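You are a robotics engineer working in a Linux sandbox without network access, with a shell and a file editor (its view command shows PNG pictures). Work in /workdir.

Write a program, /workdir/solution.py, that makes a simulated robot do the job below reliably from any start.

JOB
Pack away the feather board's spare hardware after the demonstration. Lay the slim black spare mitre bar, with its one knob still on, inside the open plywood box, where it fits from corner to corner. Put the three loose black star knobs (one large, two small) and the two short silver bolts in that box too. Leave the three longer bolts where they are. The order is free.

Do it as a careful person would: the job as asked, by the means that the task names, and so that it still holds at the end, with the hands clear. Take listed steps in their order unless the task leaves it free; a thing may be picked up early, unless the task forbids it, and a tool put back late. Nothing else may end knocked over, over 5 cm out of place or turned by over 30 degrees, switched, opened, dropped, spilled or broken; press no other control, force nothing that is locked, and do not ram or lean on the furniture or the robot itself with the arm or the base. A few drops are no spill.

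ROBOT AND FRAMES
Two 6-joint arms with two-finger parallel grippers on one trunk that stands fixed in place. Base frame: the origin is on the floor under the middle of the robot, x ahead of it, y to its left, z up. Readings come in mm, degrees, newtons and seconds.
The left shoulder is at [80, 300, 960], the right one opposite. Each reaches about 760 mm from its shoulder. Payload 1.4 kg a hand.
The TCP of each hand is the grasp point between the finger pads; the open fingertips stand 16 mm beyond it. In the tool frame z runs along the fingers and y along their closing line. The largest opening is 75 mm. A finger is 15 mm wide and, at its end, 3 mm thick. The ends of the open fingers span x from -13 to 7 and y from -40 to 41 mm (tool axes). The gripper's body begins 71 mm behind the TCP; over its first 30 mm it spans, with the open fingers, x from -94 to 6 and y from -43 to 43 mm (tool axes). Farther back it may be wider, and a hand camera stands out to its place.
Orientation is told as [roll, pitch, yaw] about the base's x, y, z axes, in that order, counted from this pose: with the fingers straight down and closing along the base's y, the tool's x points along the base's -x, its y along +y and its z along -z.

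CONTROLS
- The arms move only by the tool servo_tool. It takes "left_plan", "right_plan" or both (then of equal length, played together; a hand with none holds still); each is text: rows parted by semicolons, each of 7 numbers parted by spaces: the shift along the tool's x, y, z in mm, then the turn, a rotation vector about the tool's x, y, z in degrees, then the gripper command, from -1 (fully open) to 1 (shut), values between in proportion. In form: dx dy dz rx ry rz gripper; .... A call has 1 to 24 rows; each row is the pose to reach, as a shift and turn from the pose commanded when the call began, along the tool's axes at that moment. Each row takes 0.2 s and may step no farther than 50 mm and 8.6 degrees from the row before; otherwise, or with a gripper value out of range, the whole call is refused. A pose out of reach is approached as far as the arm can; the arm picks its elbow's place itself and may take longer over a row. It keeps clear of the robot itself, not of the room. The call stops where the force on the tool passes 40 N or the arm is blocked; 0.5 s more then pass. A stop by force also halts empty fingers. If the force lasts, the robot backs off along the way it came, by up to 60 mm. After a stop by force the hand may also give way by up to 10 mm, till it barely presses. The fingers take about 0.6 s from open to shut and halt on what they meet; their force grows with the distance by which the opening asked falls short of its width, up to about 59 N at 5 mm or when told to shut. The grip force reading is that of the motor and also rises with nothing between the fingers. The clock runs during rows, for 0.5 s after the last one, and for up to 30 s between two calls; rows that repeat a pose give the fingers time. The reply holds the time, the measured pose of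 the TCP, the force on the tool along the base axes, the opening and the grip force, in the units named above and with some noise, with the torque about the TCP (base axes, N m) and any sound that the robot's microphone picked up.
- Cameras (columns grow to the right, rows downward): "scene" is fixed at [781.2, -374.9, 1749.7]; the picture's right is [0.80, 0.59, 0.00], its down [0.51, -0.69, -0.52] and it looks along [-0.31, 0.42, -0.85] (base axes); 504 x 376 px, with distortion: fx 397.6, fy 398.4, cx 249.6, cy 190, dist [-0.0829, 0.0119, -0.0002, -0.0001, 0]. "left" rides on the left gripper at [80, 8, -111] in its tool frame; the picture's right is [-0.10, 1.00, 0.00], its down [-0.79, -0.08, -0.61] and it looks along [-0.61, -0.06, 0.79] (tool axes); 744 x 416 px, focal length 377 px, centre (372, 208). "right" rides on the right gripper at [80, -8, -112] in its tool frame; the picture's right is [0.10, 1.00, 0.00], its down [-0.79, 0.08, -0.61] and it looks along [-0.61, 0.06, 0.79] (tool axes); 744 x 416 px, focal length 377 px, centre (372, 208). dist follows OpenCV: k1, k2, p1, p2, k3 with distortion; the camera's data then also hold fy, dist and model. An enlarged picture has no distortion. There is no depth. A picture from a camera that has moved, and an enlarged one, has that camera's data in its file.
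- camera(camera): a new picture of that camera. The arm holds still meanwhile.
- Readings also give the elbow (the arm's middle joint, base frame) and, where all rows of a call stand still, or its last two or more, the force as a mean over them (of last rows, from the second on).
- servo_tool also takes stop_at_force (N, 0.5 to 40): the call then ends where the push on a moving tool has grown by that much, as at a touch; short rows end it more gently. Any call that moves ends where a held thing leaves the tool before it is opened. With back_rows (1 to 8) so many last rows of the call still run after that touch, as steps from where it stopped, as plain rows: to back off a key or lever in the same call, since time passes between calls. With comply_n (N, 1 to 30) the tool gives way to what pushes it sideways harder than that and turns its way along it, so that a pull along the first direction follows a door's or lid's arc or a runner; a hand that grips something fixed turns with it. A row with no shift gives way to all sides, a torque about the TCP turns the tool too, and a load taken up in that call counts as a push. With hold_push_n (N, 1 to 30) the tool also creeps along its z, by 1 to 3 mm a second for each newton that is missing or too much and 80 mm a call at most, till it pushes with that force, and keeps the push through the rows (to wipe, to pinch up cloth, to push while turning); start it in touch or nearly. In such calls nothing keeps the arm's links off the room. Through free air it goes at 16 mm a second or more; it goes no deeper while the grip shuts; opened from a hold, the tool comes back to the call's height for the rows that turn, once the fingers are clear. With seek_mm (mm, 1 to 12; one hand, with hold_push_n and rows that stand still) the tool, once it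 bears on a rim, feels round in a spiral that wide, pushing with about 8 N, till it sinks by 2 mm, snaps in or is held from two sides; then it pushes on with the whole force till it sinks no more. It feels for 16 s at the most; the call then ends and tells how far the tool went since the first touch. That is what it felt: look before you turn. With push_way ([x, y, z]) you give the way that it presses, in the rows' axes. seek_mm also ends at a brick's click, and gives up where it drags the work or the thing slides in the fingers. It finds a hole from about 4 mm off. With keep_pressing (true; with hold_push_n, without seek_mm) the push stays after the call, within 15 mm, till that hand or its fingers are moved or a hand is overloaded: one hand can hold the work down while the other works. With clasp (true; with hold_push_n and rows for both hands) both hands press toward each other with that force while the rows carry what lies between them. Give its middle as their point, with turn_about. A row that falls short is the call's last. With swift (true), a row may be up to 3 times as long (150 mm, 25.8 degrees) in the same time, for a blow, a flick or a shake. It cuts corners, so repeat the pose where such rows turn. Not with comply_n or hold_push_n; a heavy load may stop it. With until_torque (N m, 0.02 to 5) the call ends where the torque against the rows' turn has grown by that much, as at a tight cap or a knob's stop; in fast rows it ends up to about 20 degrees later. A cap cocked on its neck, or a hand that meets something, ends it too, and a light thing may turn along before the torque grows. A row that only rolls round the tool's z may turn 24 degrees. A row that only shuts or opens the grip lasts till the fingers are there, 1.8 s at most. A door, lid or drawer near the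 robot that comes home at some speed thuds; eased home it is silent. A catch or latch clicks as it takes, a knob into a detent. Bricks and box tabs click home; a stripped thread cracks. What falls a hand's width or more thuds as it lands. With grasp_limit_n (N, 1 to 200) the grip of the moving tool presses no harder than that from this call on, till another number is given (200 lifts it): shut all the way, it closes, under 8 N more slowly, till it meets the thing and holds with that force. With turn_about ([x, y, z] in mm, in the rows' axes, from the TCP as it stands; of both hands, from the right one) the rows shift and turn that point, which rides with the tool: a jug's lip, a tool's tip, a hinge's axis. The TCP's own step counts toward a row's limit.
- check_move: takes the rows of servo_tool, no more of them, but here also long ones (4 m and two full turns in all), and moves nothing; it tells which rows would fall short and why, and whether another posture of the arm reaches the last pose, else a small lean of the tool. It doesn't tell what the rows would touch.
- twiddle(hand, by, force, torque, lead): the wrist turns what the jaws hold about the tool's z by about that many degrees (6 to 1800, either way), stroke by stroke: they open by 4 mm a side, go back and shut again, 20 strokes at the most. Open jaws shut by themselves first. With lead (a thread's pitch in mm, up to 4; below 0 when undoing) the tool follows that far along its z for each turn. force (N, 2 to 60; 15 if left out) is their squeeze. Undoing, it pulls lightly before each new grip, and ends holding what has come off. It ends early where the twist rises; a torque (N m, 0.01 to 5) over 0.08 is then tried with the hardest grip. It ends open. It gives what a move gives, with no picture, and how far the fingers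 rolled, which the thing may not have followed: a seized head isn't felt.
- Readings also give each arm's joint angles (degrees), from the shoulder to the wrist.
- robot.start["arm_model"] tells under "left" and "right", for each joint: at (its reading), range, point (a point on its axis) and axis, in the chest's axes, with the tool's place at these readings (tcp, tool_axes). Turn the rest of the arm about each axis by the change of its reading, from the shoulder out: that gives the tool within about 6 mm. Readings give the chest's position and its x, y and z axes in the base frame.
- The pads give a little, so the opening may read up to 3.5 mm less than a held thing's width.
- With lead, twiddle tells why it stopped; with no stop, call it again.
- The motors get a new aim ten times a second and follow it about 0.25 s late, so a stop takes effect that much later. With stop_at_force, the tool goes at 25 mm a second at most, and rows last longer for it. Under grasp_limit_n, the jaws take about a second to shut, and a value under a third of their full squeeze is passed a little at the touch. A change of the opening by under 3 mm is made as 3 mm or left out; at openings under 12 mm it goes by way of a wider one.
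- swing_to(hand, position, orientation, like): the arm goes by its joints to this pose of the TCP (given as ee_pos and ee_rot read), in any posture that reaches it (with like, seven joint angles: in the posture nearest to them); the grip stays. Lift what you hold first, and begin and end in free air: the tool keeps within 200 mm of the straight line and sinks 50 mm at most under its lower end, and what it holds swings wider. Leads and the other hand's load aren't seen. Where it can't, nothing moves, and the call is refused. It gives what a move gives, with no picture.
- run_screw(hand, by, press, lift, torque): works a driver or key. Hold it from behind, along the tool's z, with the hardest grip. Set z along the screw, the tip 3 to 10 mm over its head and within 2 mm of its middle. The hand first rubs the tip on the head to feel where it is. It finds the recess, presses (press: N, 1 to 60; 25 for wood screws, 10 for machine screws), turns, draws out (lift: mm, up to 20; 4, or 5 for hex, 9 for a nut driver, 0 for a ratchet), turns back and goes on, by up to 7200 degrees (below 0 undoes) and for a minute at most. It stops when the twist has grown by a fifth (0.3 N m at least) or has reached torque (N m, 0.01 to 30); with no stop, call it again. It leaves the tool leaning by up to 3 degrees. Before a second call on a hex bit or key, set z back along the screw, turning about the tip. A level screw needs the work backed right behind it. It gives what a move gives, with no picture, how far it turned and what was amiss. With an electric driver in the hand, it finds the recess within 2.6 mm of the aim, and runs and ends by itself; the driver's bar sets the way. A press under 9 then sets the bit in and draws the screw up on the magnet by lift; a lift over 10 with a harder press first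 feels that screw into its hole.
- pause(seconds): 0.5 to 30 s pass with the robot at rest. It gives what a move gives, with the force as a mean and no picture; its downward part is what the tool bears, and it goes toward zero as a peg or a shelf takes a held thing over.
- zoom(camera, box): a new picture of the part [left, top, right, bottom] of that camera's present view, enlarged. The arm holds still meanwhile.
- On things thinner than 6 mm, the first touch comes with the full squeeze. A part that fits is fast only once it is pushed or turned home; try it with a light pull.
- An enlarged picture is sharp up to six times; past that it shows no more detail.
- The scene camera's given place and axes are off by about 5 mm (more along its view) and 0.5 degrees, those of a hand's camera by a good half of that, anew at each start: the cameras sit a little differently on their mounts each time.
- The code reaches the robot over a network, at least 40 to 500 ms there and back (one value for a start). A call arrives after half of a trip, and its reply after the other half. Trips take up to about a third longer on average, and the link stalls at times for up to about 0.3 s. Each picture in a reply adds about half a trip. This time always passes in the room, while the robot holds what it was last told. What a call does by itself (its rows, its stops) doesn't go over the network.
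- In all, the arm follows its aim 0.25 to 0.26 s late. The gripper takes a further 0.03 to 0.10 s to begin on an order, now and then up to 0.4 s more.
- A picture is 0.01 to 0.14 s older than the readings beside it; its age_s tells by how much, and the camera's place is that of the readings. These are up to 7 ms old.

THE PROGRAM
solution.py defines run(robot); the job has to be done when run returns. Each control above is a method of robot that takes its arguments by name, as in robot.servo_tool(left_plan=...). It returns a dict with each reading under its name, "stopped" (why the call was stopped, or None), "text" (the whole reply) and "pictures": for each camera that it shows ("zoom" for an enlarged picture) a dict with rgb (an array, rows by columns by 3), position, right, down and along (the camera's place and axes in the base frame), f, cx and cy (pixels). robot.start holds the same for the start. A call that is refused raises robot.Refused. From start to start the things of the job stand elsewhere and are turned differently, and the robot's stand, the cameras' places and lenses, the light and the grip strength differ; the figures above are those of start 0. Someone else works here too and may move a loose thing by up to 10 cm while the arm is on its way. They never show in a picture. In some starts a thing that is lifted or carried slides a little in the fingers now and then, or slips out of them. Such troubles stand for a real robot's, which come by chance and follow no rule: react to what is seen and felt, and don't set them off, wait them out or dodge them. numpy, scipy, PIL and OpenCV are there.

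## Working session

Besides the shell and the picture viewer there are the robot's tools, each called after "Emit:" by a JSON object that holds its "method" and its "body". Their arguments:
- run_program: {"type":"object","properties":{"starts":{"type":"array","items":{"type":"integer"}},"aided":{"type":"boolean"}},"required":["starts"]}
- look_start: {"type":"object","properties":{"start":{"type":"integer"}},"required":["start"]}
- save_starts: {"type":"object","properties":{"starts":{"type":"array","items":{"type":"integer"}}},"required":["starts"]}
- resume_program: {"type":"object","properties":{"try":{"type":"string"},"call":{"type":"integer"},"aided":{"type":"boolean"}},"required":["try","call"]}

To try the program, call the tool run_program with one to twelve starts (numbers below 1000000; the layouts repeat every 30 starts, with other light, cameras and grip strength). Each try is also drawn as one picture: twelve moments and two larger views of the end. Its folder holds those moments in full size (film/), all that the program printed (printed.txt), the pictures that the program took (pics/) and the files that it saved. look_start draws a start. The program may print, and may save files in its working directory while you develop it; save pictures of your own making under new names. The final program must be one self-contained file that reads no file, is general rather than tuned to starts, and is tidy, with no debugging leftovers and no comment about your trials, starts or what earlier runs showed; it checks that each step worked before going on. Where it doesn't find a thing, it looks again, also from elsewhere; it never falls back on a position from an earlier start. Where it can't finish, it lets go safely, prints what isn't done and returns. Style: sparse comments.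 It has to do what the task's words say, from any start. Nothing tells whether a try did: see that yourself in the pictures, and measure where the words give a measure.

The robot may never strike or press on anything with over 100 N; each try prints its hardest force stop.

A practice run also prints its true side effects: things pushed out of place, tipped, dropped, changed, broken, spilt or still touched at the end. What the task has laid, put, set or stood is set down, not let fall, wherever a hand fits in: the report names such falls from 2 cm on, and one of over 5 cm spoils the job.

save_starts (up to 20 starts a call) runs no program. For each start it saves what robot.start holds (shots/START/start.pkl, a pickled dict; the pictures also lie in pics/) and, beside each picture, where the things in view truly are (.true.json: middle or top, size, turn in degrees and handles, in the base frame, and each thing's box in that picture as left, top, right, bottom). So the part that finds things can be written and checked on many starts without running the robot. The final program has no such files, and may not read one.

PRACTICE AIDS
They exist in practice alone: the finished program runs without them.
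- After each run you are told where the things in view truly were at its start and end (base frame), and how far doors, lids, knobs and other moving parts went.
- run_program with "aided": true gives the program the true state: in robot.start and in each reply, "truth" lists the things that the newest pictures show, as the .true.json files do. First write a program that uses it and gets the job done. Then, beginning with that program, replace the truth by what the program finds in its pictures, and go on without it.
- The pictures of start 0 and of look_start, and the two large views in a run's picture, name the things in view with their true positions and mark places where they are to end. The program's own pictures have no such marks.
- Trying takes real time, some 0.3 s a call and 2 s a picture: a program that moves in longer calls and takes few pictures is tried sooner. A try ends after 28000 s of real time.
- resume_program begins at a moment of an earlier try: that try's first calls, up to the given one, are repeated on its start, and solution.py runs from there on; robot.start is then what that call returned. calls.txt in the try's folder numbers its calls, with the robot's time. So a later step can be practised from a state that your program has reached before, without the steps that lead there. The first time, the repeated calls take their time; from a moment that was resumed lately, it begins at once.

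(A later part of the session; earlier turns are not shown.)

```bash
cd /workdir && cat src/e_job.py
```

```text
# ---------------------------------------------------------------- the room

WANTED = {'bar': 1, 'knob': 3, 'bolt': 2}
FINDERS = {'bar': (find_bars, 8), 'knob': (find_knobs, 28), 'bolt': (find_bolts, 4)}
IN_REACH = (330, 800, -480, 520)


def spots(area, step, z):
    return at_height(np.c_[tuple(grid(np.arange(*area[:2], step), np.arange(*area[2:], step)))], z)


class Room:
    """What is known of the table. Packed things have their poses in the box's frame."""

    def __init__(self, box, board, panel):
        self.box, self.board, self.panel = box, board, panel
        self.loose, self.packed, self.other_bolts, self.snags, self.mirages = [], [], [], [], []
        x, y = board.place[:2]
        left = panel.place[1] + PANEL_HALF[1]
        self.near_edge = x - 140
        self.area = np.array([x - 150, x + 160, y - 190, left + 30])
        self.fixtures = Body('rip fence and far boards', np.eye(4),
                             [(x - 220, x + 600, left + 45, left + 345, 0, TABLE_Z, 965),
                              (x + 170, x + 600, y + 40, y + 330, 0, TABLE_Z, 990)])

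    def contents(self):
        return [thing.moved(self.box.pose) for thing in self.packed + self.snags]

    def missing(self, what):
        return WANTED[what] - sum(family(thing.kind) == what for thing in self.packed)

    def known(self, what):
        return [thing for thing in self.loose if family(thing.kind) == what]

    def count(self):
        return len(self.loose) + len(self.packed)

    def in_box(self, thing):
        points = thing.moved(inverse(self.box.pose)).points()
        return (np.abs(points[:, :2]) < np.add(BOX_INNER, 8)).all() and points[:, 2].max() < 10

    def has_place_for(self, thing):
        points = thing.points()
        return (points[:, 0].mean() > self.near_edge - 20 and points[:, 2].min() < self.level(points).max() + 60
                and min(body.gap(points[None])[0] for body in (self.board, self.fixtures)) > -10)

    def stow(self, thing):
        self.packed.append(thing.moved(inverse(self.box.pose)))

    def bodies(self, but=None):
        """Everything that stands up from the table and the panel."""
        return [body for body in [self.fixtures, self.board, self.box] + self.other_bolts + self.loose + self.contents()
                if body is not but]

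    def level(self, points):
        """Height of what lies under the points."""
        in_box, on_panel = ((np.abs(carry(inverse(body.pose), np.atleast_2d(points))[:, :2]) < half).all(1)
                            for body, half in ((self.box, BOX_OUTER), (self.panel, np.add(PANEL_HALF, 4))))
        return np.where(in_box, FLOOR_Z, np.where(on_panel, PANEL_Z, TABLE_Z))

    def dropped(self, thing):
        return thing.moved(frame((0, 0, self.level(thing.place)[0] - thing.points()[:, 2].min())))

    def find(self, what, views, area, but=None, levels=(PANEL_Z, TABLE_Z)):
        """Rated things of a family on the table or the panel, best first, apart from the known ones."""
        finder, height = FINDERS[what]
        places = spots(np.clip(area, self.area[[0, 0, 2, 2]], self.area[[1, 1, 3, 3]]), 10, 0)
        found = []
        for z in levels:
            here = places[self.level(places) == z]
            if len(here):
                hiding = above(self.bodies(but) + [self.panel] + [body for _, body in found], z + height)
                hiding.append(np.vstack(above([self.box], z + height)))
                bounds = np.c_[here.min(0) - 10, here.max(0) + 10][:2].ravel()
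                found += [(value, body) for value, body in finder([view.without(hiding, 3) for view in views], z, bounds)
                          if self.level(body.place)[0] == z and (what == 'knob' or body.place[0] > self.near_edge + 4)]
        return sorted(found, key=lambda pair: -pair[0])

    def notice(self, what, views):
        """Add things of a family that the views show, leaving out what proved a mirage from afar."""
        for value, body in self.find(what, views, self.area):
            note('   notice', value, body.kind, body.place)
            if value < {'long bolt': 0.85, 'short bolt': 0.5}.get(body.kind, 0):
                continue
            if len(views) > 1 and any(apart(body.pose, pose) < 8 for pose in self.mirages):
                continue
            if body.kind in HOLDS and len(self.known(what)) < self.missing(what):
                self.loose.append(body)
            elif what == 'bolt':
                self.other_bolts.append(body)


def elsewhere(seen, known):
    """Whether two poses of the box differ by more than the cameras do."""
    return apart(seen, known) > 13 or abs(yaw_of(inverse(known) @ seen)) > 4


def best_rim(view, box, spread, pivot, rough=False):
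    """Fit the rim near its last pose; if it is not there, wherever it has got to."""
    fits = [fit_box(view, align_box(view, box, spread, pivot) if rough else box, spread, pivot)]
    if fits[0].share < 0.8:
        for pose in [box] + search_box([view], around(box[:3, 3], 240)):
            if apart(pose, box) < 150:
                pose = align_box(view, same_way(pose, box), np.maximum(spread, (7, 7, 4, 1, 1, 2)), pivot)
                fits.append(fit_box(view, pose, spread, pivot))
    return max(fits, key=lambda fit: fit.share * fit.count)


def find_rim(view, fixed):
    """The rim's pose, or None. Unlike the fixed camera, a hand's may look some degrees off."""
    poses = search_box([view], IN_REACH)
    if fixed:
        fits = [fit_box(view, pose, (20, 20, 20, 0.4, 0.4, 3), pose[:3, 3]) for pose in poses]
    else:
        fits = [best_rim(view, pose @ flat(0, 0, 0, yaw), (12, 12, 12, 3, 3, 4), view.pose[:3, 3], True)
                for pose in poses for yaw in (0, 90)]
    fit = max(fits, key=lambda fit: fit.share, default=None)
    return fit.pose if fit and fit.share > (0.4 if fixed else 0.8) else None


def same_way(pose, other):
    """A pose of the box, turned end for end if that brings it nearer to the other."""
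    return pose @ flat(0, 0, 0, 180 * round(yaw_of(inverse(pose) @ other) / 180))


# ---------------------------------------------------------------- the job

Origin = namedtuple('Origin', 'thing move')


class Job:
    TRIES = 9

    def __init__(self, robot):
        self.robot, self.room = robot, None
        self.arms = [Arm(robot, side) for side in ('left', 'right')]
        self.busy = self.origin = self.last_seen = None
        self.scene_error = np.eye(4)
        self.setbacks, self.lost, self.failed = 0, False, []

    # ---- getting about

    def parking(self, arm):
        side = np.sign(arm.shoulder[1])
        return frame((250, 430 * side, 1030), attitude(30 * side, 10))

    def travel(self, arm, pose, width=None):
        if self.busy not in (None, arm):
            self.park()
        self.busy = arm
        q, spare = arm.postures(pose[None])
        if spare[0] < -1.5:
            raise Trouble(f'the {arm.side} arm cannot reach')
        bodies = self.room.bodies() + [self.room.panel]
        opening = arm.opening if width is None else max(width, arm.opening)
        arm.sweep(plan_route(arm, q[0], bodies, opening, self.room.near_edge), 28 if arm.load is None else 18, width)
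        return q[0]

    def come_over(self, arm, move, width=None):
        """Go to above the move's pose; a little short of it where that would stretch the arm."""
        over = shifted(move.pose, move.rise * move.way)
        inward = unit((arm.shoulder - over[:3, 3]) * [1, 1, 0])
        options = np.array([shifted(over, short * inward) for short in (0, 7, 14)])
        arm.hover = self.travel(arm, options[np.minimum(arm.postures(options)[1], 5).argmax()], width)

    def park(self):
        if self.busy:
            self.busy.rise()
            self.travel(self.busy, self.parking(self.busy))
            self.busy = None

    def look_at(self, arm, points, height, heading=0.0):
        self.travel(arm, plan_view(arm, points, self.room.bodies(), height, heading), WIDEST)
        return arm.look()

    def failures(self, thing):
        """The arms that have failed to pick something up where the thing lies."""
        return [arm for arm, pose in self.failed if apart(pose, thing.pose) < 30]

    def arm_for(self, point, thing=None):
        """The arm on the point's side of the box, calibrated; for an awkward thing the handier one."""
        arm, far = self.arms if point[1] > self.room.box.place[1] else self.arms[::-1]
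        if thing and (thing.askew or self.failures(thing)):
            arm = min(arm, far, key=lambda arm: plan_grasp(arm, thing, self.room).cost + 40 * (arm is far)
                      + 25 * self.failures(thing).count(arm))
        if not arm.calibrated:
            self.calibrate(arm)
        return arm

    # ---- looking

    def scene(self):
        return View(self.robot.camera(camera='scene')['pictures']['scene'], self.scene_error)

    def enlarge(self, wide, area):
        """The wide view, and enlarged pieces of it that cover the area with the same brightness."""
        pixels, size, views = wide.project(spots(area, 12, PANEL_Z)), wide.size // 3, [wide]
        pixels = pixels[((pixels >= 0) & (pixels < wide.size)).all(1)]
        low, high = pixels.min(0) - 6, pixels.max(0) + 6
        counts = np.ceil((high - low - 16) / (size - 16)).astype(int).clip(1)
        for corner in zip(*grid(*map(np.linspace, low, high - size, counts))):
            left, top = corner = np.clip(corner, 0, wide.size - size).astype(int)
            if ((pixels > corner + 8) & (pixels < corner + size - 8)).all(1).sum() > 6:
                reply = self.robot.zoom(camera='scene', box=[int(v) for v in (*corner, *(corner + size))])
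                piece = View(reply['pictures']['zoom'], self.scene_error)
                piece.rgb *= np.median(wide.rgb[top:top + size[1], left:left + size[0]]) / np.median(piece.rgb)
                views.append(piece)
        return views

    def overviews(self):
        """Views of the whole table, each with whether it is the scene camera's; the hands' come last."""
        for _ in range(2):
            yield self.scene(), True
        for arm in self.arms:
            lookout = frame((290, 200 * np.sign(arm.shoulder[1]), 1130), attitude(0, 30))
            arm.sweep(arm.postures(lookout[None])[0], 32)
            view = arm.look()
            arm.sweep(arm.postures(self.parking(arm)[None])[0], 32)
            yield view, False

    def first_survey(self):
        box = board = panel = scene = None
        for view, fixed in self.overviews():
            rim = find_rim(view, fixed)
            if rim is not None and box is None:
                # The rim's known height tells the camera's error along its view.
                ray = rim[:3, 3] - view.pose[:3, 3]
                error = frame(ray * (RIM_Z - rim[2, 3]) / ray[2])
                box = Body('box', levelled(error @ rim, RIM_Z))
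                if fixed:
                    self.scene_error, view.pose = error, error @ view.pose
            if fixed:
                scene = self.enlarge(view, (370, 740, -440, 480))
            elif rim is None:
                continue
            else:
                view.pose = box.pose @ inverse(same_way(rim, box.pose)) @ view.pose
            board = board or find_board(scene if fixed else [view], (400, 900, -450, 0))
            if box and board:
                clear = view.without([np.vstack(above([box], PANEL_Z))] + board.blocks())
                if panel := find_panel(clear, (300, 1000, -100, 600), yaw_of(board.pose)):
                    break
        else:
            raise Trouble(f'the {"panel" if box and board else "tall feather board" if box else "box"} is not to be seen')
        self.room = room = Room(box, board, panel)
        for what in FINDERS:
            room.notice(what, scene[:1] if what == 'bar' else scene)
        # A long bolt half hidden by a knob looks short, so the bolts are told apart only later.
        for bolt in room.known('bolt'):
            room.loose.remove(bolt)
            room.other_bolts.append(bolt)
        note('box', check(self, box), 'board', board.place, yaw_of(board.pose), 'panel', panel.place)

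    def survey(self, what):
        self.park()
        wide = self.scene()
        if what == 'bolt':
            self.room.other_bolts = []
        self.room.notice(what, [wide] if what == 'bar' else self.enlarge(wide, self.room.area))

    def calibrate(self, arm):
        """Learn the arm's reading errors from views of the box's rim."""
        sightings = []
        for height, heading in ((1100, 0), (1030, 25), (1060, -25), (1010, 0), (1130, 10)):
            rim = carry(self.room.box.pose, sides(BOX_OUTER, 8)[0])
            view = self.look_at(arm, rim, height, heading).without(above(self.room.loose, RIM_Z), 6)
            spread = (4, 4, 4, 1, 1, 1) if sightings else (9, 9, 9, 3, 3, 3)
            fit = best_rim(view, self.room.box.pose, spread, arm.pose[:3, 3], True)
            if self.check_box():
                sightings = []
            elif fit.share > 0.75 and fit.count > 100:
                sightings.append((arm.angles, self.room.box.pose @ inverse(fit.pose) @ arm.pose))
                note('cal', arm.side, arm.pose[:3, 3], fit.share, fit.count, difference(sightings[-1][1], arm.pose))
                arm.calibrate(sightings)
                if len(sightings) == 3:
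                    break
        if not sightings:
            raise Trouble(f'the {arm.side} camera does not find the box')
        arm.calibrated = True

    def move_box(self, seen):
        box = self.room.box
        moved = elsewhere(seen, box.pose)
        if moved:
            note('BOX MOVED', box.place, seen[:3, 3])
            box.pose = levelled(seen, RIM_Z)
        return moved

    def check_box(self):
        """Follow the box with the scene camera; tells whether it has moved."""
        box = self.room.box.pose
        fit = best_rim(self.scene(), box, (5, 5, 0.3, 0.1, 0.1, 2), box[:3, 3])
        return fit.share > 0.5 and self.move_box(fit.pose)

    def sight_load(self, arm, view):
        """Measure how the bar sits in the fingers."""
        if arm.load.kind == 'bar':
            pose = arm.pose @ arm.load.pose
            fit = fit_bar(view, pose, (6, 3, 1.5, 0.5, 4, 0.3))
            note('held', fit.share, fit.count, difference(inverse(pose) @ fit.pose, np.eye(4)), arm.opening)
            if self.origin.thing.askew or fit.share < 0.45 or fit.count < 25:
                # It can slide along the pads and turn about their closing line.
                _, y, z = np.abs(arm.load.pose[1, :3])
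                roll = 2 + 8 * self.origin.thing.askew
                rough = refit(view, 'bar', pose, (10, 1 + 4 * z, 1 + 4 * y, roll, 1 + 5 * y, 1 + 5 * z))[1]
                fit = max((fit_bar(view, start, (3, 2, 2, 2, 2, 1)) for start in (fit.pose, rough)), key=lambda fit: fit.count)
                note('held again', fit.share, fit.count, check_pose(self, fit.pose))
            if fit.share > 0.45 + 0.1 * self.origin.thing.askew and fit.count > 25:
< truncated lines 309-344 >
...im = shifted(arm.trim, thing.place - seen.place)
        thing.pose = flat(*(thing if still else seen).place, yaw)
        return still

    def inspect(self, arm, thing):
        """Look at a thing from near by, and around it if it is gone. Two looks must agree on a bolt."""
        first = thing.pose
        for heading in (0, 30, -30, 10):
            for height, reach in ((110, 35), (180, 130)):
                points = np.vstack([thing.points(20), thing.place + prism(circle(0.7 * reach), 0, 30)])
                view = self.look_at(arm, points, thing.place[2] + height + 50 * (thing.kind == 'bar'), heading)
                if seen := self.spot(view, thing, reach):
                    thing.kind, thing.solids = seen.kind, seen.solids
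                    if self.reconcile(arm, thing, seen, yaw_of(seen.pose)) or thing.kind != 'short bolt':
                        return
                    break
        self.room.loose.remove(thing)
        self.room.mirages.append(first)
        raise Trouble(f'the {thing.kind} is not where it was seen')

    def guesses(self, kind, views):
        """Rough poses of a dark thing: where it was last, then at the lumps in the scene camera's views."""
        if self.last_seen:
            yield self.last_seen.pose
        lumps = find_lumps(views, self.room.area, 7)
        for _ in range(4):
            if len(lumps):
                rough = fit_fallen(views[:1], kind, poses_at(lumps, kind, views[0]), self.room.level)[1]
                yield rough.pose
                distances = np.linalg.norm(lumps - rough.blocks()[1].mean(0), axis=1)
                lumps = lumps[distances > max(distances.min(), 30)]

    def examine(self, what):
        """Look for a dark thing that may lie any way, with the scene camera and from three sides with a hand's."""
        if what == 'bolt':
            return
        room, kinds = self.room, [kind for kind in HOLDS if family(kind) == what]
        self.park()
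        others = room.contents() + (room.loose if what == 'knob' or self.setbacks < 3 else [])
        hiding = [block for body in [room.board, room.fixtures] + others for block in body.blocks()]

        def cleared(view):
            return view.without(hiding).past([room.box, room.panel])

        scene = [cleared(view) for view in self.enlarge(self.scene(), room.area)]
        for guess in self.guesses(kinds[0], scene):
            marks = carry(guess, np.array([[88, 0, 30], [88, 0, 0], [0, 0, 5], [-60, 0, 5]] if what == 'bar' else [[0, 0, 18]]))
            middle, points = marks.mean(0), np.vstack([mark + prism(circle(50), -20, 20) for mark in marks])
            views = [min(scene[1:], key=lambda piece: np.abs(piece.project(middle) / piece.size - 0.5).max())]
            views += [cleared(self.look_at(self.arm_for(middle), points, 1100 if what == 'bar' else 1050, heading))
                      for heading in (-35, 35, 0)]
            lumps = np.vstack([marks[:1], find_lumps(views[1:], around(middle, 130), 3)])
            starts = [(kind, poses_at(lumps, kind, views[-1])) for kind in kinds]
            starts += [('bar', poses_near(guess, 'bar', (18, 18, 15, 90, 8, 10), 40000))] * (what == 'bar')
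            value, thing = max((fit_fallen(views, *start, room.level) for start in starts), key=lambda pair: pair[0])
            note('examined', value, thing.kind, check_pose(self, thing.pose, thing.kind), 'in box', room.in_box(thing))
            if what == 'bar':
                plain = value > 0.2 and bar_agreement(views, thing.pose) > 0.66
            else:
                plain = value > (0.22 if room.in_box(thing) and self.setbacks > 1 else 0.27)
            if plain and room.has_place_for(thing):
                floor = room.level(thing.place)[0]
                if room.in_box(thing):
                    room.stow(thing)
                elif tilt_of(thing.pose) < 8 and abs(thing.place[2] - floor) < 8 and self.setbacks < 3:
                    room.loose.append(Body(thing.kind, levelled(thing.pose, floor)))
                else:
                    room.loose.append(thing)
                return

    def scan(self, what):
        """Look over the table with the hands' cameras."""
        room = self.room
        x0, _, y0, y1 = room.area
        patches = [(x0 + 85, y) for y in (y0 + 90, y0 + 230, y1 - 130, y1 - 300)]
        if self.last_seen:
            patches.insert(0, np.clip(self.last_seen.place[:2], (x0 + 60, y0 + 60), (x0 + 200, y1 - 60)))
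        for middle in patches:
            for heading in (0, 30, -30):
                if not room.known(what):
                    points = spots(around(middle, 91), 45, PANEL_Z)
                    room.notice(what, [self.look_at(self.arm_for(middle), points, 1085, heading)])

    def search(self, what):
        """Look for one more thing of this family, which after a mishap may lie any way, also in the box."""
        room = self.room
        before, mishap = room.count(), self.lost or self.setbacks
        for way in (self.examine, self.survey, self.scan) if mishap else (self.survey, self.examine, self.scan):
            way(what)
            if room.count() > before:
                self.lost = False
                return
        if not room.known(what):
            self.setbacks += 2
            raise Trouble(f'no {what} is to be seen')

    # ---- handling

    def aim(self, arm, thing, pose):
        """The grasp pose, set right by another look at the thing."""
        view, before = arm.look(), thing.pose
        if thing.askew:
            there, seen = refit(view.past([self.room.box, self.room.panel]), thing.kind, thing.pose, (5, 5, 5, 3, 3, 3))
            spot, found = carry(np.array([before, seen]), grip_point(thing.kind)[None])[:, 0]
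            note('aim askew', there, found - spot)
            if there:
                ray = unit(spot - view.pose[:3, 3])
                arm.trim = shifted(arm.trim, np.cross(ray, np.cross(ray, found - spot)))
                return pose
        elif family(thing.kind) == 'knob':
            error = brass_offset(view, thing)
            note('aim', error)
            if np.linalg.norm(error) < 10:
                arm.trim = shifted(arm.trim, -error)
                return pose
        elif seen := self.spot(view, thing, 25):
            turned = wrap(yaw_of(seen.pose) - yaw_of(before), 180)
            note('aim', seen.place - thing.place, turned, check(self, seen))
            bar_turn = turned * (thing.kind == 'bar')
            if self.reconcile(arm, thing, seen, yaw_of(before) + bar_turn) and max(abs(turned) / 25, abs(bar_turn) / 8) < 1:
                return thing.pose @ inverse(before) @ pose
        elif thing.kind == 'short bolt':
            return pose
        raise Trouble(f'the {thing.kind} has moved')

    def pick(self, arm, thing):
        room, (narrowest, widest) = self.room, thing.widths
        move = pose, way, _, opening, cost = plan_grasp(arm, thing, room)
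        note('grasp', thing.kind, check(self, thing), 'cost', round(cost), angles_of(pose), opening, arm.postures(pose[None])[1])
        if cost > 400:
            raise Trouble(f'the {arm.side} hand cannot get at the {thing.kind}')
        self.come_over(arm, move, opening)
        arm.settle(shifted(pose, 32 * way), 3)
        pose = self.aim(arm, thing, pose)
        arm.settle(shifted(pose, 30 * way))
        tips = carry(pose, fingertips(opening))
        if (tips[:, 2] - (room.level(tips) if thing.askew else thing.place[2])).min() > 2.5:
            if arm.lower(pose):
                raise Trouble(f'the fingers meet something at the {thing.kind}')
            arm.settle(pose, 2.5)
            sink = 0
        else:
            if not arm.lower(pose, 24) or arm.pose[2, 3] > pose[2, 3] + 12:
                raise Trouble(f'the fingers do not get down beside the {thing.kind}')
            arm.rest()
            note('touched', difference(arm.pose, pose))
            arm.trim = shifted(arm.trim, [0, 0, pose[2, 3] - 0.7 - arm.pose[2, 3]])
            sink = (opening - HOLDS[thing.kind].widths[0]) / 2 * abs(pose[2, 1])
        arm.glide(shifted(arm.pose_at(arm.asked), [0, 0, -sink]), width=0, steady=True)
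        arm.set_fingers(0)
        note('gripped', arm.opening, difference(arm.pose, pose))
        if not narrowest <= arm.opening <= widest:
            arm.set_fingers(opening)
            raise Trouble(f'the fingers missed the {thing.kind}')
        arm.load, self.origin = as_load(thing, arm.pose, arm.opening), Origin(thing, move._replace(pose=arm.pose))
        room.loose.remove(thing)
        arm.glide(shifted(arm.pose, 12 * way), 4)
        arm.rise()
        self.sight_load(arm, arm.look())

    def release(self, arm, opening):
        arm.relax()
        if arm.empty:
            raise Trouble(f'the {arm.load.kind} has left the fingers')
        thing = arm.load.moved(arm.pose)
        arm.set_fingers(opening)
        arm.load = None
        return thing

    def place(self, arm):
        room, kind = self.room, arm.load.kind
        more = kind != 'bar' and room.missing('knob') > 1
        move = pose, way, _, opening, cost = plan_placing(arm, room.box, room.bodies() + [room.panel], more)
        resting = pose @ arm.load.pose
        note('placing', kind, 'cost', round(cost), angles_of(pose), (inverse(room.box.pose) @ resting)[:3, 3], arm.postures(pose[None])[1])
        if cost > 600:
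            raise Trouble(f'the {arm.side} hand finds no room for the {kind}')
        self.come_over(arm, move)
        for height in (RIM_Z + 9, RIM_Z + 7):
            if self.sight_box(arm):
                raise Trouble('the box has moved')
            pose = resting @ inverse(arm.load.pose)
            arm.settle(shifted(pose, way * (height - FLOOR_Z)))
        arm.lower(pose, 4 if kind == 'short bolt' else 20)
        note('down', difference(arm.pose, pose))
        if arm.pose[2, 3] > pose[2, 3] + 16:
            if kind != 'bar':
                room.snags.append(Body('snag', inverse(room.box.pose) @ levelled(resting, FLOOR_Z), [(0, 0, 0, 0, 5, 0, 20)]))
            raise Trouble(f'the {kind} does not go down into the box')
        thing = self.release(arm, opening)
        thing = Body(kind, levelled(thing.pose, FLOOR_Z) if kind != 'bar' or tilt_of(thing.pose) < 20 else thing.pose)
        room.stow(thing)
        arm.rise()
        note('placed', check(self, thing))
        if kind != 'short bolt':
            self.confirm(arm, thing)

    def confirm(self, arm, thing):
        """Check that a dark thing lies where it was set down; if it is not seen there, look for it."""
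        room, what = self.room, family(thing.kind)
        entry = room.packed.pop()
        view = arm.look().without(above(room.bodies(), FLOOR_Z + 12))
        spread = (5, 5, 3, 25, 5, 3) if thing.askew else (5, 5, 2, 2, 2, 2 if what == 'bar' else 20)
        there, pose = refit(view, thing.kind, thing.pose, spread)
        before, seen = room.count(), Body(thing.kind, pose)
        note('confirm', there, check_pose(self, pose, thing.kind), room.in_box(seen))
        try:
            if not (there and room.in_box(seen)):
                self.last_seen = thing
                self.examine(what)
                if room.count() == before and there:
                    room.loose.append(seen)
        finally:
            if room.count() == before:
                room.packed.append(entry)

    def put_back(self, arm):
        thing, move = self.origin
        self.come_over(arm, move)
        arm.lower(move.pose, 20)
        self.release(arm, move.opening)
        self.room.loose.append(thing)
        arm.rise()

    def pack(self, what):
        """Take a thing of this family into the box, unless it turns out to lie there."""
        room = self.room
        if not (self.busy and self.busy.load):
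            if self.lost or not room.known(what):
                self.search(what)
            side = self.busy.shoulder[1] if self.busy else 1
            thing = max(room.known(what), default=None,
                        key=lambda thing: (len(self.failures(thing)) < 2, thing.kind == 'large knob', thing.place[1] * side))
            if thing is None:
                return
            arm = self.arm_for(thing.place, thing)
            if not thing.askew:
                self.inspect(arm, thing)
            self.check_box()
            try:
                self.pick(arm, thing)
            except Trouble:
                self.failed.append((arm, thing.pose))
                if thing in room.loose and what != 'bolt' and (thing.askew or len(self.failures(thing)) > 1):
                    room.loose.remove(thing)
                    self.last_seen, self.lost = thing, True
                raise
        self.place(self.busy)

    def recover(self, keep):
        """Find out whether the load is still held and get the hand up; put the load back unless it is to be kept."""
        arm = self.busy
        for _ in range(3):
            try:
                if arm and arm.load:
                    arm.set_fingers(0)
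                    if arm.empty:
                        self.last_seen, self.lost, arm.load = self.room.dropped(arm.load.moved(arm.pose)), True, None
                if arm:
                    arm.rise()
                    if arm.load and not keep:
                        self.put_back(arm)
                return self.check_box()
            except Trouble as trouble:
                note('TROUBLE in recovery', trouble)
                print('Setback:', trouble)

    def work(self):
        for arm in self.arms:
            arm.glide(shifted(arm.pose, [0, 0, 95]), 25)
            arm.sweep(arm.postures(self.parking(arm)[None])[0], 32)
        self.first_survey()
        for what in WANTED:
            self.setbacks, self.lost, self.failed, self.last_seen = 0, False, [], None
            while (missing := self.room.missing(what)) and self.setbacks < self.TRIES:
                try:
                    self.pack(what)
                    self.setbacks = 0 if self.room.missing(what) < missing else self.setbacks + 1
                except (Trouble, ValueError) as trouble:
                    note('TROUBLE', trouble if isinstance(trouble, Trouble) else traceback.format_exc())
                    print('Setback:', trouble)
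                    self.setbacks += 1
                    self.recover(self.setbacks not in (4, self.TRIES))
        self.park()


def run(robot):
    job = Job(robot)
    try:
        job.work()
    except Trouble as trouble:
        note('TROUBLE at the top', trouble)
        print('Stopped:', trouble)
    missing = {what: job.room.missing(what) if job.room else count for what, count in WANTED.items()}
    left = ', '.join(f'{count} {what}' + 's' * (count > 1) for what, count in missing.items() if count)
    note('END', left)
    print(f'Not done, not seen to be in the box: {left}.' if left else 'The bar, three knobs and two short bolts are in the box.')
```

```bash
cd /workdir && grep -E 'confirm|examined' runs/038*/notes.txt | sed 's/runs.038_start//; s/.notes.txt//' | cut -c1-140 | head -90
```

```text
210:[37] examined 0.3 bar [583. 132. 915.] tilt 4/0 err [-6.  5. -3.] knob [-7.  5. -1.] in box False
210:[80] confirm True [521. -76. 903.] tilt 1/0 err [-2. -0.  0.] knob [-2.  1.  2.] True
210:[116] confirm True [544. -48. 890.] tilt 1/0 err [-5.  1.  0.] True
210:[174] confirm True [ 501. -124.  891.] tilt 2/0 err [-0. -1.  3.] True
210:[220] confirm True [467. -70. 889.] tilt 1/0 err [-7.  8.  1.] True
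211:[60] confirm True [515. -38. 903.] tilt 2/0 err [ 4. -8. -0.] knob [ 3. -8.  1.] True
211:[94] confirm True [546.  -7. 889.] tilt 0/0 err [  2. -10.  -1.] True
211:[128] confirm True [498. -79. 891.] tilt 0/0 err [ 5. -1.  3.] True
211:[171] confirm True [463. -39. 890.] tilt 1/0 err [ 3. -7.  2.] True
212:[68] confirm True [560. -26. 902.] tilt 2/0 err [-1. -4. -1.] knob [ 1. -1.  1.] True
212:[103] confirm True [527. -53. 890.] tilt 2/0 err [-6. -1.  0.] True
212:[137] confirm True [596.  15. 889.] tilt 3/0 err [5. 2. 1.] True
212:[186] confirm True [590. -32. 891.] tilt 3/0 err [-15.   2.   3.] True
213:[76] confirm True [525. -24. 903.] tilt 1/0 err [ 4. -5.  0.] knob [ 4. -4.  1.] True
213:[108] confirm True [560.  10. 890.] tilt 2/0 err [ 5. -2. -0.] True
213:[143] confirm True [513. -73. 890.] tilt 2/0 err [12. -5.  2.] True
213:[188] confirm True [462. -25. 890.] tilt 1/0 err [-2.  7.  2.] True
214:[60] confirm True [593. -78. 903.] tilt 0/0 err [-1. -1. -0.] knob [-1. -1.  0.] True
214:[95] confirm True [ 597. -111.  890.] tilt 2/0 err [ 0. -8.  0.] True
214:[130] confirm False [ 545. -106.  889.] tilt 0/0 err [-3. -3.  1.] True
214:[157] examined 0.26 small knob [ 539. -105.  891.] tilt 9/0 err [-9. -2.  3.] in box True
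214:[164] examined 0.23 small knob [388. -37. 872.] tilt 120/0 err [-160.   66.  -16.] in box False
214:[171] examined 0.27 small knob [550. -93. 897.] tilt 72/0 err [ 2. 10.  9.] in box True
214:[206] confirm True [600. -29. 887.] tilt 2/0 err [-5.  6. -1.] True
216:[68] confirm True [524.  -6. 903.] tilt 0/0 err [-7.  9. -0.] knob [-8.  9.  1.] True
216:[104] confirm True [505. -42. 889.] tilt 2/0 err [-5.  2. -1.] True
216:[141] confirm False [594.  -5. 889.] tilt 2/0 err [0. 4. 1.] True
216:[156] examined 0.2 small knob [595.  -7. 893.] tilt 30/0 err [1. 2. 5.] in box True
216:[162] examined 0.34 small knob [384. 311. 875.] tilt 89/0 err [-126.  355.  -15.] in box False
216:[178] examined 0.2 small knob [588.   4. 891.] tilt 28/0 err [-6. 13.  3.] in box True
216:[184] examined 0.19 small knob [ 538. -192.  891.] tilt 126/0 err [ 52. 122.   8.] in box False
216:[191] examined 0.19 small knob [583. -13. 889.] tilt 31/0 err [-11.  -4.   1.] in box True
216:[228] confirm True [538.  37. 888.] tilt 1/0 err [-8. 15.  0.] True
217:[61] confirm True [548.  25. 903.] tilt 1/0 err [-4. -5.  0.] knob [-5. -6. -1.] True
217:[95] confirm True [536. -21. 890.] tilt 1/0 err [ -6. -10.   0.] True
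217:[130] confirm False [612.  39. 889.] tilt 1/0 err [ 5. -7.  1.] True
217:[145] examined 0.28 small knob [611.  36. 891.] tilt 29/0 err [  4. -10.   3.] in box True
217:[193] confirm True [561.  74. 890.] tilt 5/0 err [-6. -5.  2.] True
218:[67] confirm True [609. -75. 904.] tilt 1/0 err [ -5. -16.   1.] knob [ -3. -14.  -1.] True
218:[103] confirm False [626. -69. 888.] tilt 2/0 err [-18. -16.  -2.] True
218:[118] examined 0.17 small knob [621. -62. 894.] tilt 93/0 err [-23.  -9.   4.] in box True
218:[124] examined 0.19 small knob [631. -85. 889.] tilt 79/0 err [-13. -32.  -1.] in box True
218:[141] examined 0.18 large knob [640. -68. 886.] tilt 4/0 err [ -4. -15.  -4.] in box True
218:[147] examined 0.19 small knob [ 618. -348.  876.] tilt 140/0 err [-10. -13.  -7.] in box False
218:[153] examined 0.14 small knob [ 767. -114.  891.] tilt 77/0 err [123. -61.   1.] in box False
218:[195] confirm True [ 596. -110.  890.] tilt 1/0 err [ -1. -14.   2.] True
218:[236] confirm False [573. -80. 891.] tilt 0/0 err [ -4. -15.   3.] True
218:[252] examined 0.21 small knob [566. -88. 894.] tilt 112/0 err [-11. -23.   6.] in box True
218:[259] examined 0.26 small knob [577. -79. 889.] tilt 42/0 err [ -0. -14.   1.] in box True
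218:[267] examined 0.14 small knob [ 729. -174.  898.] tilt 111/50 err [120. -74.   7.] in box False
218:[273] examined 0.15 small knob [ 767. -115.  892.] tilt 77/0 err [123. -62.   2.] in box False
218:[280] examined 0.12 small knob [728. 333. 909.] tilt 64/0 err [ 84. 386.  19.] in box False
219:[61] confirm True [626. -29. 903.] tilt 1/0 err [-2. -4. -0.] knob [-2. -2. -0.] True
219:[93] confirm True [620. -56. 891.] tilt 1/0 err [-2. -8.  1.] True
219:[127] confirm True [687.  -4. 890.] tilt 0/0 err [ 1. -3.  2.] True
219:[174] confirm False [570. -61. 889.] tilt 0/0 err [-4. -5.  1.] True
219:[192] examined 0.25 small knob [573. -56. 895.] tilt 48/0 err [-1. -0.  7.] in box True
219:[199] examined 0.38 small knob [434. 307. 880.] tilt 87/0 err [-140.  363.   -8.] in box False
219:[205] examined 0.2 small knob [432.   3. 878.] tilt 23/0 err [-142.   59.  -10.] in box False
219:[212] examined 0.18 large knob [ 590. -202.  902.] tilt 102/0 err [  16. -146.   14.] in box False
219:[218] examined 0.25 small knob [570. -58. 892.] tilt 32/0 err [-4. -2.  4.] in box True
220:[62] confirm True [595. -60. 903.] tilt 0/0 err [-3.  2.  0.] knob [-2.  4.  0.] True
220:[100] confirm True [588. -86. 890.] tilt 2/0 err [-6.  0.  0.] True
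220:[136] confirm True [ 535. -100.  889.] tilt 1/0 err [-7.  2.  1.] True
220:[194] confirm False [639. -41. 888.] tilt 0/0 err [-7.  5.  0.] True
220:[209] examined 0.21 small knob [648. -46. 886.] tilt 13/0 err [ 2. -0. -2.] in box True
220:[217] examined 0.28 small knob [ 432. -127.  889.] tilt 52/0 err [-110.  -25.    1.] in box False
220:[224] examined 0.38 small knob [421. 189. 885.] tilt 59/0 err [-121.  291.   -3.] in box False
220:[230] examined 0.28 small knob [416. 285. 894.] tilt 121/0 err [-230.  331.    6.] in box False
220:[236] examined 0.23 small knob [435. -20. 872.] tilt 119/0 err [-107.   82.  -16.] in box False
```

```bash
cd /workdir && cat src/bc_fallen.py && sed -n 305,348p src/e_job.py && cat tmp/looks.py && cat dev/rec.py
```

```text
# ---------------------------------------------------------------- things that have fallen

def find_lumps(views, area, count):
    """Places of black things about as large as a knob."""
    plan = Plan(views, PANEL_Z + 15, area, 2.0)
    light = lightness(plan.rgb) + 3 * (warmth(plan.rgb) - 0.12).clip(0)
    centre, share = plan.seen_mean(light, [circle(12)])
    sectors = [plan.seen_mean(lightness(plan.rgb), [circle(9, x, y)]) for x, y in circle(38, count=8)]
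    steps = [np.where(seen > 0.3, np.tanh((mean - centre) / 0.5), 0.1) for mean, seen in sectors]
    score = np.sort(steps, 0)[1:6].mean(0) * np.minimum(share / 0.7, 1)
    return np.reshape([pose[:3, 3] for _, pose in plan.peaks(lambda _: score, [0], 35, 0.15, count)], (-1, 3))


def convex_parts(kind):
    """Corners of a dark thing's parts, each with the directions in which it shows an outline."""
    compass = np.arange(0, 360, 15)
    ring, lobe, count, first = (13, 8.6, 4, 45) if kind == 'small knob' else (17.4, 9.3, 5, 0)
    tip = circle(lobe, ring, count=10)[[-2, -1, 0, 1, 2]]
    head = np.vstack([tip @ spin[:2, :2].T for spin in turn('z', first + np.arange(count) * 360 / count)])
    x, top = SHAPES[kind][1][0], SHAPES[kind][1][6]
    parts = [(prism(head + [x, 0], top - 14.5, top - 1), compass)]
    if kind != 'bar':
        return parts + [(prism(circle(9.5, count=8), 0, 3), compass[::3])]
    cuts = [(x, (90, 270)) for x in np.arange(-102, 108, 12)] + [(-107.5, (140, 180, 220)), (107.5, (-40, 0, 40))]
    return parts + [(prism(np.array([[x, -9.5], [x, 9.5]]), 0, 9.5), np.array(directions)) for x, directions in cuts]


def outline_contrast(view, parts, poses, reach):
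    """For each pose, how much darker the view is at this distance within the outline than without, less wood within."""
    def project(points):
        return view.project(carry(poses, points)) @ np.array([1, 1j])

    reach /= view.grain(poses[0, :3, 3])
    rgb = view.smooth(max(0.4 * reach, 0.7))
    light, wood = lightness(rgb) * view.free, np.clip(5 * (warmth(rgb) - 0.14), 0, 0.5) * view.free
    along, values = np.angle(project(np.array([[-50.0, 0, 0], [50, 0, 0]])) @ [-1, 1]), []
    for corners, directions in parts:
        normals, pixels = np.exp(1j * (along[:, None] + np.radians(directions))), project(corners)
        rim = np.take_along_axis(pixels, (pixels[:, :, None] * normals[:, None].conj()).real.argmax(1), 1)
        inner, outer = (np.stack([at.real, at.imag], -1) for at in (rim - reach * normals, rim + reach * normals))
        within, without = view.lookup(light, inner), view.lookup(light, outer)
        seen = (within * without > 0) & (view.lookup(view.cover, inner) < carry(poses, corners.mean(0)[None])[..., 2])
        step = np.where(seen, np.tanh((without - within) / 0.6) - view.lookup(wood, inner), 0.1)
        values.append(0.5 * (step + np.minimum(step, np.roll(step, len(directions) // 2, 1))))
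    return np.concatenate(values, 1).mean(1)


def brass_sign(view, kind, poses):
    """For each pose of a knob, how plainly its insert shows where it should."""
    tops = carry(poses, np.array([[0, 0, SHAPES[kind][1][6]]]))[:, 0]
    rgb = view.smooth(2 / view.grain(tops[0]))
    yellow = cv2.morphologyEx(np.log((rgb[..., 1] + 12) / (rgb[..., 2] + 12)), cv2.MORPH_TOPHAT,
                              square(int(16 / view.grain(tops[0]))))
    facing = (unit(view.pose[:3, 3] - tops) * poses[:, :3, 2]).sum(1) > 0.15
    return np.tanh(view.lookup(yellow * view.free, view.project(tops)) / 0.2) * facing


def fit_outline(views, kind, poses, steps, cost):
    """The best match and its pose, bred from the poses by steps along and about the thing's own axes."""
    parts = convex_parts(kind)

    def match(poses):
        return np.mean([outline_contrast(view, parts, poses, reach)
                        + (0 if kind == 'bar' else 0.15 * brass_sign(view, kind, poses)) for view in views], 0) - cost(poses)

    for reach, scatter in zip((7, 6, 5, 4, 3, 3, 2.5, 2.5, 2.5, 2.5), 0.8 ** np.arange(10)):
        values = np.concatenate([match(part) for part in np.array_split(poses, 1 + len(poses) // 3500)])
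        best = poses[np.argsort(-values)[:int(300 * scatter)]]
        jumps = scatter * np.array(steps) * RANDOM.normal(size=(3000, 6)) * RANDOM.uniform(size=(3000, 6)) ** 2
        poses = np.concatenate([best, best[np.arange(3000) % len(best)] @ nudged(np.eye(4), jumps, grip_point(kind))])
    return values.max(), best[0]


def poses_at(lumps, kind, view):
    """Random poses of a thing that has some part of it where the view shows one of the lumps."""
    count, highest = (60000, 965) if kind == 'bar' else (20000, 930)
    if kind == 'bar':
        spins = turn('ZYX', *RANDOM.uniform(-1, 1, (3, count)) * [[180], [30], [180]])
        inner = np.outer(RANDOM.uniform(-90, 160, count).clip(None, 88), [1, 0, 0])
        inner[:, 2] = np.where(inner[:, 0] < 88, 5, 30)
    else:
        spins, inner = Rotation.from_quat(RANDOM.normal(size=(count, 4))).as_matrix(), np.array([[0, 0, 18.0]])
    places = lumps[np.arange(count) % len(lumps)]
    rays = places - view.pose[:3, 3]
    places = places + rays * (RANDOM.uniform(TABLE_Z + 5, highest, (count, 1)) - places[:, 2:]) / rays[:, 2:]
    return frame(places + RANDOM.normal(size=(count, 3)) * [7, 7, 0] - (spins @ inner[..., None])[..., 0], spins)


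def poses_near(pose, kind, spread, count):
    """Random poses; the spread is given along and about the thing's own axes."""
    return pose @ nudged(np.eye(4), RANDOM.normal(size=(count, 6)) * spread, grip_point(kind))


def fit_fallen(views, kind, poses, level):
    """Fit a thing that lies any way, starting from the poses; level tells the height of the ground."""
    cloud = Body(kind, np.eye(4)).cloud(25)
    steps = (70, 9, 9, 50, 9, 9) if kind == 'bar' else (12, 12, 12, 40, 40, 40)

    def cost(poses):
        points = carry(poses, cloud)
        gaps = points[..., 2] - level(points.reshape(-1, 3)).reshape(len(poses), -1)
        return 0.02 * (-gaps - 3).clip(0).mean(1) + 0.002 * (gaps.min(1) - 4).clip(0, 25)

    value, pose = fit_outline(views, kind, poses, steps, cost)
    if kind == 'bar':
        # With the bar's line found, try its knob at either end and on every side.
        along, yaw, roll = grid(np.arange(-110, 111, 5), (0, 180), np.arange(0, 360, 10))
        turns = frame(np.outer(along, [1, 0, 0]) + [0, 0, 5], turn('ZX', yaw, roll)) @ frame((0, 0, -5))
        value, pose = fit_outline(views, kind, pose @ turns, steps, cost)
    return value, Body(kind, pose)


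def bar_agreement(views, pose):
    """The share of a bar's visible edges that the views bear out."""
    fits = [fit_bar(view, pose, (3, 3, 3, 1, 1, 1)) for view in views]
    return np.average([fit.share for fit in fits], weights=[fit.count + 1 for fit in fits])


def refit(view, kind, pose, spread):
    """Fit a thing near its expected pose; tells whether it shows there, and its pose."""
    point = grip_point(kind)

    def cost(poses):
        change = difference(shifted(inverse(pose) @ poses @ frame(point), -point), np.eye(4))
        return 0.01 * ((change / spread) ** 2).sum(1)

    value, seen = fit_outline([view], kind, poses_near(pose, kind, spread, 4000), spread, cost)
    note('refit', value)
    return value > 0.2 or kind == 'bar' and bar_agreement([view], seen) > 0.42, seen


                rough = refit(view, 'bar', pose, (10, 1 + 4 * z, 1 + 4 * y, roll, 1 + 5 * y, 1 + 5 * z))[1]
                fit = max((fit_bar(view, start, (3, 2, 2, 2, 2, 1)) for start in (fit.pose, rough)), key=lambda fit: fit.count)
                note('held again', fit.share, fit.count, check_pose(self, fit.pose))
            if fit.share > 0.45 + 0.1 * self.origin.thing.askew and fit.count > 25:
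                arm.load.pose = inverse(arm.pose) @ fit.pose

    def sight_box(self, arm):
        """Set the arm's pose right by the rim as its camera sees it; tells whether the box has moved."""
        view = arm.look()
        self.sight_load(arm, view)
        view = view.without(arm.load.moved(arm.pose).blocks(), 8)
        fit = best_rim(view, self.room.box.pose, (4, 4, 4, 1, 1, 1), arm.pose[:3, 3])
        note('rim', fit.share, fit.count, difference(self.room.box.pose @ inverse(fit.pose) @ arm.pose, arm.pose))
        if fit.share < (0.9 if elsewhere(fit.pose, self.room.box.pose) else 0.75) or fit.count < 50:
            return self.check_box()
        moved = self.move_box(fit.pose)
        arm.trim = self.room.box.pose @ inverse(fit.pose) @ arm.trim
        return moved

    def spot(self, view, thing, reach):
        """The thing of this family that the view shows nearest to where it was."""
        room = self.room
        if thing.kind == 'bar':
            clear = view.without(above(room.bodies(thing), thing.place[2] + 8))
            fit = fit_bar(clear, thing.pose, (6, 6, 2, 0.3, 0.3, 1.5))
            note('bar fit', fit.share, fit.count)
            if fit.share > 0.42 and fit.count > 50 and darkness(clear, Body('bar', fit.pose, BAR_SOLIDS)) > 0.26:
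                return Body('bar', levelled(fit.pose, thing.place[2]))
            reach += 110
        found = room.find(family(thing.kind), [view], around(thing.place, reach), thing,
                          (PANEL_Z, TABLE_Z) if reach > 40 else (thing.place[2],))
        note('found', [(round(value, 2), body.kind, body.place.round()) for value, body in found])
        found = [(value - apart(body.pose, thing.pose) / 200, body) for value, body in found if body.kind in HOLDS]
        return max(found, key=lambda pair: pair[0], default=(0, None))[1]

    def reconcile(self, arm, thing, seen, yaw):
        """A small difference is the arm's error and a large one a move; tells whether it was small."""
        still = apart(seen.pose, thing.pose) < 16 and seen.place[2] == thing.place[2]
        if still:
            arm.trim = shifted(arm.trim, thing.place - seen.place)
        thing.pose = flat(*(thing if still else seen).place, yaw)
        return still

    def inspect(self, arm, thing):
from data import *
from views import wire, gam
class L: pass
def looks(run):
    out={}
    for d in pickle.load(open(glob.glob(f'/workdir/runs/{run}*/looks.pkl')[0],'rb')):
        l=L(); l.__dict__.update(d); v=View.__new__(View); v.__dict__.update(d['view']); v.rgb=v.rgb.astype(np.float32); l.view=v; v.__dict__.setdefault('cover',np.zeros(v.free.shape))
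        un=lambda b: b and Body(*b); r=l.room=Room(*[un(d[k]) for k in('box','board','panel')]); l.load=un(d['load'])
        for k in('loose','packed','other_bolts'): setattr(r,k,[un(b) for b in d.get(k,d.get('long_bolts'))])
        out[l.n]=l
    return out
def draw(l,extra=(),model=True):
    im=gam(l.view.rgb,.7).copy(); r=l.room
    if model:
        for b in [r.box]+r.loose+r.contents(): wire(im,l.view,b.blocks())
        if l.load: wire(im,l.view,Body(l.load.kind,l.pose@l.load.pose).blocks(),col=(255,0,255))
    for b in extra: wire(im,l.view,b.blocks(),col=(255,0,0))
    im=im[::-1,::-1].copy(); cv2.putText(im,f'{l.n} z{l.pose[2,3]:.0f}',(5,20),0,.7,(255,255,0),2); return im
if __name__=='__main__':
    K=looks(sys.argv[1]); ns=[int(a) for a in sys.argv[2:] if a!='raw'] or list(K); print(list(K))
    ims=[draw(K[n],model='raw' not in sys.argv) for n in ns]; c=1 if len(ims)==1 else 2 if len(ims)<=4 else 3 if len(ims)<=15 else 4
    save(ims,c,width=min(1900,744*c))


import pickle, time, traceback
class Rec:
    def __init__(s, robot):
        s._r = robot; s.start = robot.start; s.Refused = robot.Refused; s.log = [('start', {}, robot.start)]; s.truth = robot.start.get('truth')
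    def __getattr__(s, name):
        def call(**kw):
            r = getattr(s._r, name)(**kw); s.log.append((name, kw, r))
            if r.get('truth'): s.truth = r['truth']
            return r
        return call
    def save(s): pickle.dump(s.log, open('log.pkl', 'wb'))
def note(*a):
    with open('notes.txt', 'a') as f, np.printoptions(precision=1, suppress=True, linewidth=200): print(*a, file=f)
```

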